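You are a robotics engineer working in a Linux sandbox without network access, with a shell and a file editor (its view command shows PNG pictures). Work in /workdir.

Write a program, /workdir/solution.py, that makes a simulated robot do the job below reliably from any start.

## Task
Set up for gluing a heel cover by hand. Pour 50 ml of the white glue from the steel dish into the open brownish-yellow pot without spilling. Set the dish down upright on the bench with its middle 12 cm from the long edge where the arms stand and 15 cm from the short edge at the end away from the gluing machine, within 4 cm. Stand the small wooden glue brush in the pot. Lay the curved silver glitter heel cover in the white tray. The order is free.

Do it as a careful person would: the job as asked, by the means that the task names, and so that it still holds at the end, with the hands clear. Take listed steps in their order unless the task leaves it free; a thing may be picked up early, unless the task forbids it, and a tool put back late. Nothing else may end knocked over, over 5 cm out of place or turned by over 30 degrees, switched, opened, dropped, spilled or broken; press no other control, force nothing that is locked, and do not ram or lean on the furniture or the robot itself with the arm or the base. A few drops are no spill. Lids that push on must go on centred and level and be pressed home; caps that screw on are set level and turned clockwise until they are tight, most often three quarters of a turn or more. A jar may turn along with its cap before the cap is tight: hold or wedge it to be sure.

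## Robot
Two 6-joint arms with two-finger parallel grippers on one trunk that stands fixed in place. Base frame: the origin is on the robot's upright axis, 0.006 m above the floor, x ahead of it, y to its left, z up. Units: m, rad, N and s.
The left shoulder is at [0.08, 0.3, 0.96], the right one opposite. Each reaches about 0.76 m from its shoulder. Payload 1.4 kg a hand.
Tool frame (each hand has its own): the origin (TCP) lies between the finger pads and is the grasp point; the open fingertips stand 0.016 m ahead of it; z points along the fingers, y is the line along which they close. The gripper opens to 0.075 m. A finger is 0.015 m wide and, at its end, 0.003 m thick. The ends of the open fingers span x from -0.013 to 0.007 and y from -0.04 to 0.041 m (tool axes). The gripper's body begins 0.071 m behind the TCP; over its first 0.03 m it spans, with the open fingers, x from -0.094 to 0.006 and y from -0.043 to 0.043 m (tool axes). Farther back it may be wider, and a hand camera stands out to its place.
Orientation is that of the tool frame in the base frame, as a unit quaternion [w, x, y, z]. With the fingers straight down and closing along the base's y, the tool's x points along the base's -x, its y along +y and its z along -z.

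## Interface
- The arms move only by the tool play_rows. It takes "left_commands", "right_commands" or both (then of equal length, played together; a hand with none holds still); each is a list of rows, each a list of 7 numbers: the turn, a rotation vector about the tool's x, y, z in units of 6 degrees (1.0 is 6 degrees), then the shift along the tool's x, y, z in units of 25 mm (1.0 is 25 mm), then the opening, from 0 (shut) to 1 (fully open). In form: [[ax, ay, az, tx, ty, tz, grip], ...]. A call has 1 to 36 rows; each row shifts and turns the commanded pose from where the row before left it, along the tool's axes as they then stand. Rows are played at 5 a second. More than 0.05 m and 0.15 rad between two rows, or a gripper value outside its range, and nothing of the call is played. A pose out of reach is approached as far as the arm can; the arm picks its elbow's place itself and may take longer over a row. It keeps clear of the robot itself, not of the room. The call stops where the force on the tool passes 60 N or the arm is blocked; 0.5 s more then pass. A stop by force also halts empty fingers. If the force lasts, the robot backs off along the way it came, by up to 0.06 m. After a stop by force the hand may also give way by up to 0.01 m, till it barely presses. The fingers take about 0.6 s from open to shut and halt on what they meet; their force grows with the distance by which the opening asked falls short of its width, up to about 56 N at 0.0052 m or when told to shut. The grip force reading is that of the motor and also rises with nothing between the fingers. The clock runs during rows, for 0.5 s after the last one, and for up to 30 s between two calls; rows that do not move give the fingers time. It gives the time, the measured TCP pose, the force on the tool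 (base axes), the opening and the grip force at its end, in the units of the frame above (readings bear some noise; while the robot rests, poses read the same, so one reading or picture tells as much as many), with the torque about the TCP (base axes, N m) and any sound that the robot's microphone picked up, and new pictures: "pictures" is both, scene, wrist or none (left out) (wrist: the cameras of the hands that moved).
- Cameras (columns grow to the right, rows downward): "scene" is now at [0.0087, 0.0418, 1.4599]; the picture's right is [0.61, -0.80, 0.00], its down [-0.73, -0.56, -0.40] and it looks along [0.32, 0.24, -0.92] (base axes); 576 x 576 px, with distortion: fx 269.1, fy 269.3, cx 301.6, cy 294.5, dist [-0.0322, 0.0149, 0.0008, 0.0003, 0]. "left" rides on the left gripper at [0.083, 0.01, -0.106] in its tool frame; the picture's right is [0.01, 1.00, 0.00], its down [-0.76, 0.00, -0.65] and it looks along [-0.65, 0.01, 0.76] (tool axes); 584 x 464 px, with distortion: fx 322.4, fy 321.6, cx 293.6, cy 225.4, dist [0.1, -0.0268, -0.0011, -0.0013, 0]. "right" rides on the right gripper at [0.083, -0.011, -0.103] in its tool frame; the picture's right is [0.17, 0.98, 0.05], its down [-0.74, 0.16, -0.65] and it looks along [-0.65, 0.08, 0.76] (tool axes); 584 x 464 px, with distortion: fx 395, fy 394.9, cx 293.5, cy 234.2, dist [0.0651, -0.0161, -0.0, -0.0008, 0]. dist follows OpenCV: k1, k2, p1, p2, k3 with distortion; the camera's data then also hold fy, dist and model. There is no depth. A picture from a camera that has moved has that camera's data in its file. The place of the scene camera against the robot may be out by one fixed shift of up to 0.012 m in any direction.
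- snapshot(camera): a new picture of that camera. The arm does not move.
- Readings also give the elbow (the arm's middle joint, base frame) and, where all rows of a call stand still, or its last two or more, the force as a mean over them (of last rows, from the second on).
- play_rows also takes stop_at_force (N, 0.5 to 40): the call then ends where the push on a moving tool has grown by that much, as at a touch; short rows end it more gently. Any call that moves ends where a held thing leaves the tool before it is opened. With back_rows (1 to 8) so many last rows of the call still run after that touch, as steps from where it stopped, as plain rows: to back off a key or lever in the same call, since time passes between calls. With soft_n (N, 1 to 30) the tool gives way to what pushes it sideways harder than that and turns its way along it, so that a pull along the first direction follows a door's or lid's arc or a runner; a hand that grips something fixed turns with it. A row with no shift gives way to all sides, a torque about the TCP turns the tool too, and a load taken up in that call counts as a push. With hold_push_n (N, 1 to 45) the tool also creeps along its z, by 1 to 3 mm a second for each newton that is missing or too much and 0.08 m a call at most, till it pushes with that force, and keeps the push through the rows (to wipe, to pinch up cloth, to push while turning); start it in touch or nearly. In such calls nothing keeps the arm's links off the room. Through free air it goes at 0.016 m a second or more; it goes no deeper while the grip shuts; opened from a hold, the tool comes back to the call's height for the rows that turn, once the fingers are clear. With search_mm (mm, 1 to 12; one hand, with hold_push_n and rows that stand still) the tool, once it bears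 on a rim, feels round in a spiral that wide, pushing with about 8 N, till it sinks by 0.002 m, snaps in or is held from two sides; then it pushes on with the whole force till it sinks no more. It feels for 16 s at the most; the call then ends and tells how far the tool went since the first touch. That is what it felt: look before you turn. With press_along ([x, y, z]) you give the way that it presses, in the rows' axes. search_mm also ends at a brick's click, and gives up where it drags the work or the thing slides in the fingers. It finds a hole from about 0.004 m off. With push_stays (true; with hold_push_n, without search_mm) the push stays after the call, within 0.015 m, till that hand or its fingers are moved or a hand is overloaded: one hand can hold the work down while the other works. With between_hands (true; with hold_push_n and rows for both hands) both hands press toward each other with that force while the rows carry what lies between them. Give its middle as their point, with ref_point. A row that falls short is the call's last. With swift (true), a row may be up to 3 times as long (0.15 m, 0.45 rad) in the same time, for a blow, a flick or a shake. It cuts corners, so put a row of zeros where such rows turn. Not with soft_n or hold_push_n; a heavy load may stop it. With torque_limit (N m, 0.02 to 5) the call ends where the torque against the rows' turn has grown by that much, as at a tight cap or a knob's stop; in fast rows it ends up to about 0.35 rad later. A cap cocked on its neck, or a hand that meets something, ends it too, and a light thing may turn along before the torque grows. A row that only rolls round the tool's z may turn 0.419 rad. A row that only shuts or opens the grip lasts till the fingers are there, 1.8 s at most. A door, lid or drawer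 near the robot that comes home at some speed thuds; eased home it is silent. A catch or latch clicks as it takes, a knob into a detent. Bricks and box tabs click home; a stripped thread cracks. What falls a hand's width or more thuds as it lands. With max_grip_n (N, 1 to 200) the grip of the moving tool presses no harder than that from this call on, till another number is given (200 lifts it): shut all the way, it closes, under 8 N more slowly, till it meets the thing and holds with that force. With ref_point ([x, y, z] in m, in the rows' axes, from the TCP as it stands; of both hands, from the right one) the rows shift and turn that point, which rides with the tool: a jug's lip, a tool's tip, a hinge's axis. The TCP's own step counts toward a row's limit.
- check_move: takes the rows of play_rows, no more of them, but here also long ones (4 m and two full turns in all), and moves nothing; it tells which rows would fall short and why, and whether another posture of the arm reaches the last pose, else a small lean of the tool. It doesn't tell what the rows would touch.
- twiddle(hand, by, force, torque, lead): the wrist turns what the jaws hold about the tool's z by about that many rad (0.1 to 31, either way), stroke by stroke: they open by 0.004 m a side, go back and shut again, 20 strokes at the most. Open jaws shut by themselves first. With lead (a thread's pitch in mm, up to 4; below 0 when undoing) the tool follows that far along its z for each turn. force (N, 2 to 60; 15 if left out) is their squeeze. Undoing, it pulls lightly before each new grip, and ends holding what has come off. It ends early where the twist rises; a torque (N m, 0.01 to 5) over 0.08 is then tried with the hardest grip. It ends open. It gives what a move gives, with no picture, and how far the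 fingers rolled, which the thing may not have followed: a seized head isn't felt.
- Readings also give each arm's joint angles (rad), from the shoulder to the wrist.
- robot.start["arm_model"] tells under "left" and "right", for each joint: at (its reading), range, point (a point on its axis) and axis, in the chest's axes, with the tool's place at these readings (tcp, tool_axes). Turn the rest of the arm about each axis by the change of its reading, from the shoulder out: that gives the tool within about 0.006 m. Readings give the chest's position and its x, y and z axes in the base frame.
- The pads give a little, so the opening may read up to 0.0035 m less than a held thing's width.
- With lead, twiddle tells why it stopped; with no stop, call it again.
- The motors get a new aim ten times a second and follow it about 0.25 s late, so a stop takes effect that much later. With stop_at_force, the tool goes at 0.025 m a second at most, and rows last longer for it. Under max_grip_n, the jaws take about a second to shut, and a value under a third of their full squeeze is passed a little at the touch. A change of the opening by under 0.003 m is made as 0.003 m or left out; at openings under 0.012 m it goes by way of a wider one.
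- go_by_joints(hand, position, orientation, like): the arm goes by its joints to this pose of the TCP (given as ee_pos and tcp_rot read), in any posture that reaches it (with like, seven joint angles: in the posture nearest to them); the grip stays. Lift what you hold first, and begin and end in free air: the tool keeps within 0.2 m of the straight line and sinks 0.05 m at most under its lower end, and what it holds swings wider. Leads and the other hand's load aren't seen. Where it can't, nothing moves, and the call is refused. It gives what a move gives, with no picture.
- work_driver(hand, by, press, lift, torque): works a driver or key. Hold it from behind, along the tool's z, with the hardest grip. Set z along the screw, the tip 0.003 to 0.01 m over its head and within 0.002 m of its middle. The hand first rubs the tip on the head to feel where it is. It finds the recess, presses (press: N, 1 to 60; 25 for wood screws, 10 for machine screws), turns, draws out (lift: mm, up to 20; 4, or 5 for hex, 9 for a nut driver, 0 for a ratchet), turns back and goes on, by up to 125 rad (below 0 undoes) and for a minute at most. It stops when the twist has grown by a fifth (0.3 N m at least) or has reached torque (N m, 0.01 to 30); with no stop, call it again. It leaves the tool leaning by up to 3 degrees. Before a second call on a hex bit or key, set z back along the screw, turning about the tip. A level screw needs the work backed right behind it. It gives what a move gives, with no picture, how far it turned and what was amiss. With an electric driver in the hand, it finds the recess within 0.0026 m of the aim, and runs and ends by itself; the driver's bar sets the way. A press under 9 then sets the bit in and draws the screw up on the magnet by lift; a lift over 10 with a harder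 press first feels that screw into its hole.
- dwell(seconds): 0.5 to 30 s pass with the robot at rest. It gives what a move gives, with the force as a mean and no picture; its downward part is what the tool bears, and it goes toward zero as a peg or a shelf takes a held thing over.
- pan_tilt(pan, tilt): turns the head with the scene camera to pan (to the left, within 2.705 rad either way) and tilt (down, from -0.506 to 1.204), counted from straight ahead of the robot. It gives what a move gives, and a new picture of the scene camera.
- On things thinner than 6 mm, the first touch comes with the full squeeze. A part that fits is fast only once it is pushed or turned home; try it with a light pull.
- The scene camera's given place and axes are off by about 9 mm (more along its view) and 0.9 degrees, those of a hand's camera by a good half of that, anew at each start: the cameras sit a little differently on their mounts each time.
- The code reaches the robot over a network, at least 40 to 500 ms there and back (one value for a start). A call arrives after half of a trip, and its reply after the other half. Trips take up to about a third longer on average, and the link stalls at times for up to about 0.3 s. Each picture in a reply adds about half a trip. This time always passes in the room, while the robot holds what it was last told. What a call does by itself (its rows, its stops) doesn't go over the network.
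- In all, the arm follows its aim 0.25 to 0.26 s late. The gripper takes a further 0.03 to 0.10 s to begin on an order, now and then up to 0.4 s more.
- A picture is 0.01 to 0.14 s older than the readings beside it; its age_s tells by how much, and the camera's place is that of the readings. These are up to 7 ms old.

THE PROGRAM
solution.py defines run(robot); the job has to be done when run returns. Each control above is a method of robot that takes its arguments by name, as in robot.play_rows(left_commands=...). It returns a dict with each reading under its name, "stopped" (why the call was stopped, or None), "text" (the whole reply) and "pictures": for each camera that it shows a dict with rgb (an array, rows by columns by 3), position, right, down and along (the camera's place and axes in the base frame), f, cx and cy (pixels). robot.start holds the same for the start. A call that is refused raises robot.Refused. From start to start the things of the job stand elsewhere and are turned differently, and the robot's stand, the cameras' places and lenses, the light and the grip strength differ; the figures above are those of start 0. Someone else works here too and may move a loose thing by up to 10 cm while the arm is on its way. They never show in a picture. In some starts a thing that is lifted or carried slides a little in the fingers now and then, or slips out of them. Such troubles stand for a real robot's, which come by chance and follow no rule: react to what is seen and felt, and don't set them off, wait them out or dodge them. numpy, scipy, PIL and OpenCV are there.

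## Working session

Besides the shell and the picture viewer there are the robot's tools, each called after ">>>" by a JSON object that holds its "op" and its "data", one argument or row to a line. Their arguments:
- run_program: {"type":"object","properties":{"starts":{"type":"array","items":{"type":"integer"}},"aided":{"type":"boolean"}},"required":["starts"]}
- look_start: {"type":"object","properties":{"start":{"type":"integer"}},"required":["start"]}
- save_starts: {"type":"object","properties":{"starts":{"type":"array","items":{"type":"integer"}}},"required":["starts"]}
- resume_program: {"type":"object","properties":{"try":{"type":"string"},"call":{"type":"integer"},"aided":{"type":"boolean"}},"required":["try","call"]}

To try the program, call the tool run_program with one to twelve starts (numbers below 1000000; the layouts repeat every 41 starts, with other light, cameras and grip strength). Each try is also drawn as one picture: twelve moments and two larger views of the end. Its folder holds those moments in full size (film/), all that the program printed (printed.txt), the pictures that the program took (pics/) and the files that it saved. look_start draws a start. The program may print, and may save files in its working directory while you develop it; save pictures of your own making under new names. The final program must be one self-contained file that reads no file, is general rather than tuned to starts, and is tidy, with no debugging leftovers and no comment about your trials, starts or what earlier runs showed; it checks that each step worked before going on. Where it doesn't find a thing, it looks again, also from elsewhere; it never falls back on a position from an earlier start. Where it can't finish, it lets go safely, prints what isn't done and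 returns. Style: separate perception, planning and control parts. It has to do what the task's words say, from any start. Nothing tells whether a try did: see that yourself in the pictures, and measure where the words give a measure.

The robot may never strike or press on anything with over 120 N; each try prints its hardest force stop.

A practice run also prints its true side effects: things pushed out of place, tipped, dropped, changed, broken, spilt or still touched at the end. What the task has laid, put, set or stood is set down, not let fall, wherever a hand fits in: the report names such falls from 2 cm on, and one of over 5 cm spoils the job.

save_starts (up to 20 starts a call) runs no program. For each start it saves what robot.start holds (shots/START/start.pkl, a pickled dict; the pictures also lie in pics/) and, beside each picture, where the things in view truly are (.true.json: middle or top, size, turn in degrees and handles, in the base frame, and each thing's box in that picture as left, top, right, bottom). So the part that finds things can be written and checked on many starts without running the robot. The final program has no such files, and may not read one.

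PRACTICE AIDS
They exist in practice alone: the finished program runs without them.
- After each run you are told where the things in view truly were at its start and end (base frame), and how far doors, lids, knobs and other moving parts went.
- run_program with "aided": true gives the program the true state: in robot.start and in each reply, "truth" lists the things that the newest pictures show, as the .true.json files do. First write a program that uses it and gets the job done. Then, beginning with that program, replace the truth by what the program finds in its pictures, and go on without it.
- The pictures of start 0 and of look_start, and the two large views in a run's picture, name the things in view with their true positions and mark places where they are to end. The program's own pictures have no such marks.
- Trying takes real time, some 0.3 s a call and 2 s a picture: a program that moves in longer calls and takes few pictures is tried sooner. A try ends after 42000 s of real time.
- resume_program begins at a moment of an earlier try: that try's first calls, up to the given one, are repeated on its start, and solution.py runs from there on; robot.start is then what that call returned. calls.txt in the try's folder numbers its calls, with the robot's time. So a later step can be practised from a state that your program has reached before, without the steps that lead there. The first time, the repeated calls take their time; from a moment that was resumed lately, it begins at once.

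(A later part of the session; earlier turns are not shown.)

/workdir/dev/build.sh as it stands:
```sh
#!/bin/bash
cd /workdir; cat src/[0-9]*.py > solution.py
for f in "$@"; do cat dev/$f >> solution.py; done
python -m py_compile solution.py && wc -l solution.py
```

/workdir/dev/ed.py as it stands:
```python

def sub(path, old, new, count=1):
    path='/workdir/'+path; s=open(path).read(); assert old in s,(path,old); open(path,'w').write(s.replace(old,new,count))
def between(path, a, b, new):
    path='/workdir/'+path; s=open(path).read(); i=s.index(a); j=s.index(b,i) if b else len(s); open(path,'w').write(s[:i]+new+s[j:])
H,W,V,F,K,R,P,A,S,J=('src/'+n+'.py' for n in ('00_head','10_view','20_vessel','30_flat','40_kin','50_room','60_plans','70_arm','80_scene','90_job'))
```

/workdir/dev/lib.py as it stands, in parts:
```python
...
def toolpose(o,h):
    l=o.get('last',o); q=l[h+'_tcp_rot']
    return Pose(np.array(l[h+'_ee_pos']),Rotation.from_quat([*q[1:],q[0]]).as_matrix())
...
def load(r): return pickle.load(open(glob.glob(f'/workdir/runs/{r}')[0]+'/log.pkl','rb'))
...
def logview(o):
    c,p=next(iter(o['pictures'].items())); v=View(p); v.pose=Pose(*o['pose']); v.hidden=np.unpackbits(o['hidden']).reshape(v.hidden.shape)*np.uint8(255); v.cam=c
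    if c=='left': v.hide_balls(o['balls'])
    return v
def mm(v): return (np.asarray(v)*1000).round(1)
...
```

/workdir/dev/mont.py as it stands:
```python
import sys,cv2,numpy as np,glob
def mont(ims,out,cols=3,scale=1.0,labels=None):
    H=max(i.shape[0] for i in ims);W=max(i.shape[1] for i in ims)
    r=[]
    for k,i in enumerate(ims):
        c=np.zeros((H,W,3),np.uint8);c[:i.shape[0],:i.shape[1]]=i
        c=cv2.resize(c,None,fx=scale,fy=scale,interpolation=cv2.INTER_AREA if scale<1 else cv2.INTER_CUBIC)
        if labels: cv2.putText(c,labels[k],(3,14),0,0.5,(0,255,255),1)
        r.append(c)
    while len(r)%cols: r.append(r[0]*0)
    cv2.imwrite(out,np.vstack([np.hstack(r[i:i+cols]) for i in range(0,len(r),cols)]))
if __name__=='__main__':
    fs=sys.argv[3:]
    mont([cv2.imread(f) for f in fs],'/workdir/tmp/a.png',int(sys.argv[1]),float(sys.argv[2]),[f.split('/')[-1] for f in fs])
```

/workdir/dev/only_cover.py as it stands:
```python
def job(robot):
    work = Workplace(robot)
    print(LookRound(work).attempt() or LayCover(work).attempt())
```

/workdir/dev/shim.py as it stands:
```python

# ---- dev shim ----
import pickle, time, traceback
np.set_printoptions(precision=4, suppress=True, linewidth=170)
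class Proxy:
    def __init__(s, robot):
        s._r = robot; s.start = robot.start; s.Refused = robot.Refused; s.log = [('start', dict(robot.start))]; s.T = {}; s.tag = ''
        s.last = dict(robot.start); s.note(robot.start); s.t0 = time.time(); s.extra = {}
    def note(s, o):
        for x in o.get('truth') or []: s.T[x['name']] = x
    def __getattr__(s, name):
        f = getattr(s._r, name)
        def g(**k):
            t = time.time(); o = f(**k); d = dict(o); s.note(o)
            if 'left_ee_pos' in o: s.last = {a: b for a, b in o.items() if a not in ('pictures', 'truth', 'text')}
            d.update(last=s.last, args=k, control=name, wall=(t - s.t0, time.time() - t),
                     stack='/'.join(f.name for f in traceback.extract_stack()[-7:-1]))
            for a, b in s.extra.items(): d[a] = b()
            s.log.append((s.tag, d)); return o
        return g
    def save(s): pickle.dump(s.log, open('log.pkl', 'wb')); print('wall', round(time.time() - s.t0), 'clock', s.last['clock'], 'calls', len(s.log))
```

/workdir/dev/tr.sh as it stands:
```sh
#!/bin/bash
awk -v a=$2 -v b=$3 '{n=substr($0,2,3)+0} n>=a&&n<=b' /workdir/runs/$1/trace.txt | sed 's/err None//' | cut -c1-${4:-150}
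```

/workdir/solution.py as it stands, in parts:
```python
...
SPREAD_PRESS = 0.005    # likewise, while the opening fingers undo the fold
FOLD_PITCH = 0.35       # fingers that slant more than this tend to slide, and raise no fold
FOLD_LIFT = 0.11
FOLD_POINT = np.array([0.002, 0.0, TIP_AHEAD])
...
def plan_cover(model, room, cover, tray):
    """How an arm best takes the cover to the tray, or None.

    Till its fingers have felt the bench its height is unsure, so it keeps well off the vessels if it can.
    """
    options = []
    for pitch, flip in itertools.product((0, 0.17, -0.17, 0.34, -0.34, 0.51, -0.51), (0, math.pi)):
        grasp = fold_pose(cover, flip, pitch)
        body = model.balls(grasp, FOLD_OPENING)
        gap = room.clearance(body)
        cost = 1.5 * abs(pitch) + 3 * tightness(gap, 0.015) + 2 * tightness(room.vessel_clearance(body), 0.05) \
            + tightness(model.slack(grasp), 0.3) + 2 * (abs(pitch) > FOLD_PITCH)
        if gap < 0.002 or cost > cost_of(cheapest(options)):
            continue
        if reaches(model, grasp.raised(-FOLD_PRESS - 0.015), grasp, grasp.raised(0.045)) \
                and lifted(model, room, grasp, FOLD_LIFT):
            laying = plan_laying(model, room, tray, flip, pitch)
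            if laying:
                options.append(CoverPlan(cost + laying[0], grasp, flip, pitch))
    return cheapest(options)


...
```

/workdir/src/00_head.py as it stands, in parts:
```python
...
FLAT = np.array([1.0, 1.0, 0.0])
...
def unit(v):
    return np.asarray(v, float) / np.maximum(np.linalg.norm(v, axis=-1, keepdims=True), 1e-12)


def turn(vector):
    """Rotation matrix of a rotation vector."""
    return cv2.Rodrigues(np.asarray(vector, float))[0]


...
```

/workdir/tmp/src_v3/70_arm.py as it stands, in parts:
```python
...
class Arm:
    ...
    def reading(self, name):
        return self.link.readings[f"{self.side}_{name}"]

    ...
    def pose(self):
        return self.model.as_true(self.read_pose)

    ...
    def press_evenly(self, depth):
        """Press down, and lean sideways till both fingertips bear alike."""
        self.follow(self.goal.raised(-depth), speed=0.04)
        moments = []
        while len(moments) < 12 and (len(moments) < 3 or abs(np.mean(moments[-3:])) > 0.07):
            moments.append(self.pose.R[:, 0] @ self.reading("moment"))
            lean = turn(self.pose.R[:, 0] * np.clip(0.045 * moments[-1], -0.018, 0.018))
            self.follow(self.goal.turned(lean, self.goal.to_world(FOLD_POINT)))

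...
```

>>> {"op": "run_program", "data": {
  "starts": [10638],
  "aided": true
}}

```text
start 10638: the program ran to its end; ended at 225 s after 138 calls; force stops 0; side effects: none; picture: runs/053_start10638/film.png
truly, at the start (base frame, m): steel glue dish middle [0.66, -0.312, 0.754], turned 121.0 degrees; yellow glue pot middle [0.55, -0.134, 0.776], turned 46.0 degrees; bench back strip top [0.348, 0.014, 0.734], turned 130.0 degrees; glue brush middle [0.522, -0.272, 0.739], turned 68.0 degrees; long glitter heel cover middle [0.442, -0.112, 0.735], its own corners [[0.476, -0.093, 0.735], [0.455, -0.041, 0.735], [0.389, -0.161, 0.735], [0.444, -0.151, 0.735]], 100% lying open; white work tray middle [0.336, 0.035, 0.749], turned 161.0 degrees; wooden mallet middle [0.357, 0.499, 0.787], turned -169.0 degrees; batch card middle [0.41, 0.218, 0.743], turned 139.0 degrees; glued block of batch cards middle [0.41, 0.212, 0.739], turned 132.0 degrees; yellow pull ring middle [0.43, 0.377, 0.737], turned 138.0 degrees; tangle of rubber bands middle [0.31, 0.5, 0.753], turned 145.0 degrees; tally sheet middle [0.503, 0.313, 0.748], its own corners [[0.611, 0.314, 0.747], [0.538, 0.416, 0.747], [0.395, 0.312, 0.747], [0.468, 0.211, 0.747]], 100% lying open; glue pot lid middle [0.435, 0.444, 0.739], turned 130.0 degrees; tally book middle [0.516, 0.322, 0.741], turned 126.0 degrees; rubber stamp middle [0.468, 0.124, 0.774], turned 125.0 degrees; tangle of rubber bands middle [0.344, 0.548, 0.753], turned 145.0 degrees
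truly, at the end (base frame, m): steel glue dish middle [0.66, -0.312, 0.754], turned 121.0 degrees; yellow glue pot middle [0.55, -0.134, 0.776], turned 46.0 degrees; bench back strip top [0.348, 0.014, 0.734], turned 130.0 degrees; glue brush middle [0.522, -0.272, 0.739], turned 68.0 degrees; long glitter heel cover middle [0.324, 0.03, 0.743], its own corners [[0.339, 0.005, 0.739], [0.384, 0.037, 0.739], [0.279, 0.066, 0.739], [0.298, 0.016, 0.746]], 96% lying open; white work tray middle [0.336, 0.035, 0.749], turned 161.0 degrees; wooden mallet middle [0.357, 0.499, 0.787], turned -169.0 degrees; tangle of rubber bands middle [0.31, 0.5, 0.753], turned 145.0 degrees; glue pot lid middle [0.435, 0.444, 0.739], turned 130.0 degrees; tangle of rubber bands middle [0.344, 0.548, 0.753], turned 145.0 degrees; yellow pull ring middle [0.43, 0.377, 0.737], turned 138.0 degrees; tangle of rubber bands middle [0.243, 0.548, 0.753], turned 145.0 degrees; rubber stamp middle [0.468, 0.124, 0.774], turned 125.0 degrees; rubber band tin middle [0.259, 0.572, 0.753], turned 145.0 degrees; tangle of rubber bands middle [0.276, 0.596, 0.753], turned 145.0 degrees; tally sheet middle [0.503, 0.313, 0.748], its own corners [[0.611, 0.314, 0.747], [0.538, 0.416, 0.747], [0.395, 0.312, 0.747], [0.468, 0.211, 0.747]], 100% lying open
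[  9   29.1] scale 0.9907 true 0.9803 head [ 28.6  10.  -22.9] cam [] goal [ 0.6937 -0.3921  0.7142]
[ 63  107.5] RECOVER Trouble('the right arm stopped: stopped in row 6 (right hand): the held thing left the tool; the commanded pose is now the measured one')
None
wall 406 clock 224.3 calls 139
```

```bash
cd /workdir && dev/build.sh && dev/tr.sh 053_start10638 7 205 140 | grep -v "note tray\|cover share\|=====\|RECOVER\|!!\|landed" | head -40
```

```text
2403 solution.py
[  7   23.0] note dish [ 0.667 -0.299  0.737] d 0.22 sup 0.99 lev 23.6 ml 75.8 shore 0.95 err [  7.1  12.8 -17.4] [-3.9  0.6]
[  9   29.1] note dish [ 0.639 -0.309  0.757] d 0.97 sup 0.98 lev 22.8 ml 80.3 shore 0.50 err [-20.8   2.8   3.5] 
[  9   29.1] scale 0.9907 true 0.9803 head [ 28.6  10.  -22.9] cam [] goal [ 0.6937 -0.3921  0.7142]
[  9   29.1] plan_cover (1.04, 19, False) 0.0s
[  9   29.1] plan_cover (3.24, 29, False) 0.0s
[ 13   37.1] note heel cover [ 0.456 -0.114  0.715] d 0.28 yaw -111  1.03/0.81 1.03/0.81 err [ 13.7  -1.7 -19.8] 
[ 13   37.1] plan_cover (0.89, 19, False) 0.0s
[ 17   43.2] note heel cover [ 0.47  -0.127  0.715] d 0.18 yaw -109  1.04/0.75 1.07/0.77 err [ 27.7 -15.2 -19.8] 
[ 20   46.5] note heel cover [ 0.463 -0.142  0.715] d 0.17 yaw -115  1.06/0.78 1.06/0.78 err [ 20.7 -30.4 -19.8] 
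[ 24   51.2] note heel cover [ 0.46  -0.141  0.715] d 0.17 yaw -116  1.04/0.76 1.04/0.76 err [ 18.3 -29.4 -19.8] 
[ 30   60.0] touch_down True right lag [-0.4  0.3  4.2] z 34.8 Fz 1.9 M -0.03 g 60.0 0.0
[ 33   62.6] note heel cover [ 0.445 -0.126  0.715] d 0.16 yaw -112  0.99/0.85 0.99/0.85 err [  3.1 -14.5 -19.8] 
[ 36   66.4] note heel cover [ 0.445 -0.126  0.715] d 0.17 yaw -111  0.98/0.85 0.98/0.85 err [  2.9 -13.5 -19.8] 
[ 42   75.4] touch_down True right lag [0.9 0.7 4.4] z 18.0 Fz 1.4 M 0.01 g 60.0 0.4
[ 54   90.6] press_evenly None right lag [11.8  2.5 28.9] z 15.2 Fz 13.4 M -0.51 g 59.7 0.2
[ 61  104.4] set_grip None right lag [16.5  1.8 28.8] z 15.1 Fz 13.2 M -0.01 g 2.4 8.1
[ 64  109.6] plan_cover (0.76, 19, False) 0.0s
[ 64  109.6] plan_cover (2.77, 29, False) 0.0s
[ 68  115.7] note heel cover [ 0.469 -0.109  0.715] d 0.29 yaw -148  0.99/0.81 1.02/0.07 err [ -4.6  -9.4 -19.8] 
[ 68  115.7] plan_cover (0.49, 10, False) 0.0s
[ 72  123.2] note heel cover [ 0.482 -0.109  0.715] d 0.17 yaw -147  0.98/0.74 0.98/0.74 err [  8.1  -9.4 -19.8] 
[ 75  126.8] note heel cover [ 0.479 -0.114  0.715] d 0.17 yaw -150  1.02/0.77 1.02/0.77 err [  5.3 -13.6 -19.8] 
[ 77  129.1] note heel cover [ 0.478 -0.114  0.715] d 0.18 yaw -150  1.02/0.77 1.02/0.77 err [  4.3 -13.8 -19.8] 
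[ 82  136.7] touch_down True right lag [1.3 2.4 5. ] z 22.8 Fz 0.0 M -0.08 g 60.0 0.5
[ 85  139.3] note heel cover [ 0.479 -0.114  0.715] d 0.18 yaw -150  1.00/0.78 1.00/0.78 err [  5.1 -13.3 -19.8] 
[ 92  149.7] touch_down True right lag [ 0.2 -0.1  5. ] z 16.7 Fz 2.0 M 0.02 g 60.0 0.0
[105  165.8] press_evenly None right lag [ 5.9  1.  28.9] z 14.2 Fz 8.8 M 0.08 g 60.0 0.0
[112  183.7] set_grip None right lag [ 8.1 -2.  28.9] z 14.2 Fz 8.4 M -0.01 g 2.7 8.7
[127  206.1] touch_down True right lag [-0.1 -0.2  5.5] z 24.2 Fz 2.2 M 0.03 g 2.6 8.7
[135  220.1] set_grip None right lag [1.4 0.7 5.1] z 24.3 Fz 1.2 M -0.04 g 64.5 0.1
```

```bash
cd /workdir/dev; cat > t_x.py <<'E'
from lib import *
L=load('053*10638')
for i in [*range(42,64),*range(92,113)]:
    o=L[i][1]; T=toolpose(o,'right'); l=o['last']; c=o.get('truth')
    print(i,'p',mm(T.p),'lean %.1f pitch %.1f'%(np.degrees(T.R[2,1]),np.degrees(T.R[2,0])),'F',(T.R.T@l['right_ft_force']).round(0),'M',(T.R.T@l['right_moment']).round(2),'g %.1f'%(l['right_grip_width']*1e3),l['right_finger_force'])
ims=[]
for i in (36,68,85):
    o=L[i][1]; v=logview(o); im=cv2.resize(v.rgb[...,::-1],None,fx=2,fy=2); ims.append(cv2.resize(im,None,fx=.4,fy=.4))
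cv2.imwrite('/workdir/tmp/a.png',np.hstack(ims))
E
OMP_NUM_THREADS=1 python t_x.py
```

```text
42 p [ 438.5 -121.8  750.3] lean -2.8 pitch -21.6 F [-2.  3. -1.] M [ 0.01  0.04 -0.03] g 60.0 0.4
43 p [ 446.2 -120.5  749.1] lean -2.1 pitch -23.2 F [ -3.  -4. -17.] M [0.28 0.11 0.02] g 60.1 0.5
44 p [ 448.5 -120.7  749. ] lean -3.1 pitch -23.6 F [ -3.  -1. -13.] M [0.22 0.04 0.03] g 60.1 1.0
45 p [ 448.  -119.2  748.8] lean -3.7 pitch -23.6 F [ -0.  -7. -15.] M [ 0.14  0.01 -0.07] g 60.1 0.6
46 p [ 448.7 -120.   748.8] lean -4.2 pitch -23.4 F [ -2.  -5. -12.] M [ 0.19 -0.01 -0.04] g 60.1 0.6
47 p [ 448.8 -120.   748.7] lean -4.9 pitch -23.2 F [ -1.  -5. -13.] M [ 0.23 -0.   -0.01] g 60.1 0.8
48 p [ 448.9 -119.9  748.6] lean -5.3 pitch -23.5 F [ -2.  -6. -12.] M [ 0.19 -0.   -0.06] g 60.1 0.6
49 p [ 449.2 -119.8  748.6] lean -5.8 pitch -23.3 F [ -2.  -7. -14.] M [ 0.17  0.03 -0.04] g 60.1 1.1
50 p [ 449.2 -119.5  748.5] lean -6.4 pitch -23.3 F [ -2.  -5. -12.] M [ 0.18  0.01 -0.06] g 60.1 0.6
51 p [ 449.5 -119.7  748.2] lean -7.0 pitch -23.2 F [ -1.  -6. -12.] M [ 0.14 -0.03 -0.02] g 60.1 0.6
52 p [ 449.6 -119.7  748.3] lean -7.0 pitch -23.2 F [ -3.  -5. -13.] M [ 0.16  0.04 -0.06] g 60.1 0.5
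53 p [ 449.7 -119.2  748.7] lean -7.5 pitch -22.8 F [ -0.  -7. -13.] M [-0.45 -0.09  0.12] g 59.7 0.0
54 p [ 449.8 -119.   748.8] lean -7.3 pitch -22.9 F [ -4.  -4. -13.] M [-0.5  -0.09  0.15] g 59.7 0.2
55 p [ 450.9 -118.6  748.6] lean -7.1 pitch -23.1 F [ -4.  -3. -12.] M [ 0.12 -0.02 -0.03] g 49.9 1.1
56 p [ 451.  -120.   748.7] lean -7.3 pitch -23.1 F [ -5.  -1. -12.] M [ 0.06 -0.06  0.09] g 40.1 1.3
57 p [ 451.3 -120.4  748.8] lean -7.5 pitch -23.3 F [ -4.  -1. -10.] M [0.02 0.01 0.02] g 30.4 1.0
58 p [ 452.6 -120.6  748.5] lean -7.4 pitch -23.6 F [ -4.  -4. -11.] M [-0.02 -0.02  0.01] g 21.3 1.3
59 p [ 454.2 -119.2  748.7] lean -6.9 pitch -24.0 F [ -5.  -2. -11.] M [ 0.06 -0.02  0.01] g 10.4 1.0
60 p [ 454.5 -119.7  748.7] lean -6.8 pitch -23.9 F [ -6.  -2. -12.] M [-0.03 -0.04  0.05] g 2.4 8.4
61 p [ 454.5 -119.7  748.7] lean -6.8 pitch -23.9 F [ -4.  -3. -12.] M [-0.01 -0.05  0.07] g 2.4 8.1
62 p [ 437.3 -119.7  766. ] lean -3.3 pitch -21.4 F [-2. -0. -0.] M [-0.02  0.02 -0.01] g 0.9 0.1
63 p [ 437.2 -119.5  766. ] lean -3.3 pitch -21.4 F [0. 1. 0.] M [-0.01 -0.05 -0.02] g 0.9 0.1
92 p [ 474.7 -107.7  756.7] lean -0.2 pitch 13.5 F [ 1.  6. -2.] M [ 0.02 -0.01  0.04] g 60.0 0.0
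93 p [ 476.2 -107.7  755.5] lean -0.3 pitch 14.8 F [  2.   6. -10.] M [-0.27 -0.22  0.  ] g 60.0 0.5
94 p [ 478.1 -107.5  755.4] lean 0.2 pitch 15.3 F [  2.   6. -10.] M [-0.23 -0.16 -0.02] g 60.1 0.7
95 p [ 478.7 -107.6  755.4] lean 1.1 pitch 15.6 F [ 0.  1. -9.] M [-0.28 -0.07 -0.01] g 60.1 0.4
96 p [ 478.9 -107.3  755.1] lean 1.9 pitch 15.6 F [  2.   5. -10.] M [-0.2  -0.09 -0.02] g 60.1 0.6
97 p [ 479.  -107.2  755. ] lean 2.4 pitch 15.6 F [ 2.  5. -9.] M [-0.24 -0.06 -0.07] g 60.1 0.2
98 p [ 479.3 -106.8  754.7] lean 3.1 pitch 15.7 F [ 2.  5. -9.] M [-0.21 -0.04 -0.05] g 60.1 0.5
99 p [ 479.5 -106.8  754.6] lean 3.5 pitch 15.8 F [ 2.  6. -9.] M [-0.17 -0.01 -0.03] g 60.1 0.8
100 p [ 479.7 -106.6  754.5] lean 4.0 pitch 15.8 F [ 1.  5. -9.] M [-0.2  -0.06 -0.04] g 60.1 0.1
101 p [ 479.9 -106.5  754.4] lean 4.6 pitch 15.9 F [ 2.  6. -8.] M [-0.15 -0.02 -0.06] g 60.1 0.0
102 p [ 480.2 -106.4  754.3] lean 5.3 pitch 16.0 F [ 2.  6. -8.] M [-0.1  -0.01 -0.11] g 60.1 0.3
103 p [ 481.6 -105.9  754.4] lean 5.5 pitch 16.1 F [ 2.  8. -8.] M [ 0.05  0.01 -0.08] g 60.0 0.1
104 p [ 481.6 -105.9  754.5] lean 5.5 pitch 16.1 F [ 2.  7. -8.] M [ 0.08 -0.01 -0.08] g 60.0 0.0
105 p [ 481.6 -105.9  754.5] lean 5.5 pitch 16.1 F [ 2.  7. -8.] M [ 0.08  0.02 -0.06] g 60.0 0.0
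106 p [ 482.8 -106.1  754.1] lean 5.2 pitch 16.1 F [  1.   0. -10.] M [-0.01 -0.11 -0.03] g 50.0 1.0
107 p [ 484.9 -106.2  754.2] lean 4.7 pitch 16.2 F [ 0. -2. -8.] M [-0.09 -0.03 -0.05] g 39.8 0.7
108 p [ 484.  -106.8  754.6] lean 5.0 pitch 16.4 F [ 1.  1. -8.] M [-0.11  0.02 -0.07] g 29.9 0.9
109 p [ 484.2 -107.6  754.3] lean 5.0 pitch 16.3 F [ 1.  1. -9.] M [-0.03 -0.03 -0.03] g 20.1 1.0
110 p [ 484.1 -107.8  754.4] lean 5.0 pitch 16.3 F [ 1.  3. -9.] M [-0.02 -0.06 -0.07] g 10.4 1.6
111 p [ 483.8 -108.9  754.5] lean 5.3 pitch 16.4 F [ 1.  3. -8.] M [-0.01  0.07 -0.07] g 2.7 8.4
112 p [ 483.8 -108.9  754.5] lean 5.3 pitch 16.4 F [ 2.  3. -8.] M [-0.01  0.07 -0.06] g 2.7 8.7
```

```bash
cd /workdir/dev && python - <<'E'
from ed import *
sub(A,"""        moments = []
        while len(moments) < 12 and (len(moments) < 3 or abs(np.mean(moments[-3:])) > 0.07):
            moments.append(self.pose.R[:, 0] @ self.reading("moment"))
            lean = turn(self.pose.R[:, 0] * np.clip(0.045 * moments[-1], -0.018, 0.018))
""","""        axis, moments = unit(self.pose.R[:, 0] * FLAT), []
        while len(moments) < 24 and (len(moments) < 3 or abs(np.mean(moments[-3:])) > 0.045):
            moments.append(axis @ self.reading("moment"))
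            lean = turn(axis * np.clip(0.05 * moments[-1], -0.018, 0.018))
""")
E
echo "FOLD_PITCH = 1.0" > steep.py; cd .. && dev/build.sh shim.py trace.py only_cover.py steep.py
```

```text
2499 solution.py
```

>>> {"op": "run_program", "data": {
  "starts": [10638],
  "aided": true
}}

```text
start 10638: the program ran to its end; ended at 148 s after 92 calls; force stops 0; side effects: none; picture: runs/054_start10638/film.png
truly, at the start (base frame, m): steel glue dish middle [0.66, -0.312, 0.754], turned 121.0 degrees; yellow glue pot middle [0.55, -0.134, 0.776], turned 46.0 degrees; bench back strip top [0.348, 0.014, 0.734], turned 130.0 degrees; glue brush middle [0.522, -0.272, 0.739], turned 68.0 degrees; long glitter heel cover middle [0.442, -0.112, 0.735], its own corners [[0.476, -0.093, 0.735], [0.455, -0.041, 0.735], [0.389, -0.161, 0.735], [0.444, -0.151, 0.735]], 100% lying open; white work tray middle [0.336, 0.035, 0.749], turned 161.0 degrees; wooden mallet middle [0.357, 0.499, 0.787], turned -169.0 degrees; batch card middle [0.41, 0.218, 0.743], turned 139.0 degrees; glued block of batch cards middle [0.41, 0.212, 0.739], turned 132.0 degrees; yellow pull ring middle [0.43, 0.377, 0.737], turned 138.0 degrees; tangle of rubber bands middle [0.31, 0.5, 0.753], turned 145.0 degrees; tally sheet middle [0.503, 0.313, 0.748], its own corners [[0.611, 0.314, 0.747], [0.538, 0.416, 0.747], [0.395, 0.312, 0.747], [0.468, 0.211, 0.747]], 100% lying open; glue pot lid middle [0.435, 0.444, 0.739], turned 130.0 degrees; tally book middle [0.516, 0.322, 0.741], turned 126.0 degrees; rubber stamp middle [0.468, 0.124, 0.774], turned 125.0 degrees; tangle of rubber bands middle [0.344, 0.548, 0.753], turned 145.0 degrees
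truly, at the end (base frame, m): steel glue dish middle [0.66, -0.312, 0.754], turned 121.0 degrees; yellow glue pot middle [0.55, -0.134, 0.776], turned 46.0 degrees; bench back strip top [0.348, 0.014, 0.734], turned 130.0 degrees; glue brush middle [0.522, -0.272, 0.739], turned 68.0 degrees; long glitter heel cover middle [0.32, 0.045, 0.743], its own corners [[0.296, 0.067, 0.739], [0.27, 0.018, 0.739], [0.363, 0.012, 0.739], [0.349, 0.066, 0.74]], 100% lying open; white work tray middle [0.336, 0.035, 0.749], turned 161.0 degrees; wooden mallet middle [0.357, 0.499, 0.787], turned -169.0 degrees; tangle of rubber bands middle [0.31, 0.5, 0.753], turned 145.0 degrees; glue pot lid middle [0.435, 0.444, 0.739], turned 130.0 degrees; rubber stamp middle [0.468, 0.124, 0.774], turned 125.0 degrees; tangle of rubber bands middle [0.344, 0.548, 0.753], turned 145.0 degrees; yellow pull ring middle [0.43, 0.377, 0.737], turned 138.0 degrees; tangle of rubber bands middle [0.243, 0.548, 0.753], turned 145.0 degrees; rubber band tin middle [0.259, 0.572, 0.753], turned 145.0 degrees; tangle of rubber bands middle [0.276, 0.596, 0.753], turned 145.0 degrees; glued block of batch cards middle [0.41, 0.212, 0.739], turned 132.0 degrees
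[  7   22.1] scale 0.9868 true 0.9803 head [ 21.    9.5 -17.8] cam [[0.2, -4.8, -6.7]] goal [ 0.6861 -0.3926  0.7192]
None
wall 293 clock 147.5 calls 93
```

```bash
cd /workdir && dev/build.sh && cd dev && sed -i "s/ok=any.*/ok=l(k,'grip_width')>.0015/" t_pinch.py && OMP_NUM_THREADS=1 python t_pinch.py '054*' all
```

```text
2403 solution.py
Counter({(-3, 'ok '): 1})
-31 054_10638 40 r ok  n 16 slide [-14  13] lean -2.8 -6.9 -6.2 F [-4 -4 -9] M [-0.01  0.03] M0 -0.00 g 2.5
```

```bash
cd /workdir/dev && python - <<'E'
from ed import *
sub(P,"FOLD_PITCH = 0.35       # fingers that slant more than this tend to slide, and raise no fold\n","")
sub(P," + 2 * (abs(pitch) > FOLD_PITCH)","")
E
rm steep.py; cd .. && dev/build.sh && diff solution.py tmp/final_v5.py; cp solution.py tmp/final_v7.py; awk 'length>120' solution.py | wc -l; grep -n "pickle\|truth\|Proxy" solution.py; ls runs | grep -c "start12[0-9][0-9][0-9]$"
```

```text
2402 solution.py
700,702d699
< POT_WARMTH = 0.6        # the pot's red against its blue, as a logarithm, is more than this; the bench's is less
< 
< 
729,731c726
<         pale = np.percentile(warmth, 25)
<         wood = (warmth >= pale) & (warmth < max(pale + 0.25, POT_WARMTH))      # the pot may fill a low view
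<         chart.tone -= np.median(bare[wood], axis=0)
---
>         chart.tone -= np.median(bare[warmth >= np.percentile(warmth, 25)], axis=0)
1689,1692c1684,1687
<         axis, moments = unit(self.pose.R[:, 0] * FLAT), []
<         while len(moments) < 24 and (len(moments) < 3 or abs(np.mean(moments[-3:])) > 0.045):
<             moments.append(axis @ self.reading("moment"))
<             lean = turn(axis * np.clip(0.05 * moments[-1], -0.018, 0.018))
---
>         moments = []
>         while len(moments) < 12 and (len(moments) < 3 or abs(np.mean(moments[-3:])) > 0.07):
>             moments.append(self.pose.R[:, 0] @ self.reading("moment"))
>             lean = turn(self.pose.R[:, 0] * np.clip(0.045 * moments[-1], -0.018, 0.018))
0
0
```

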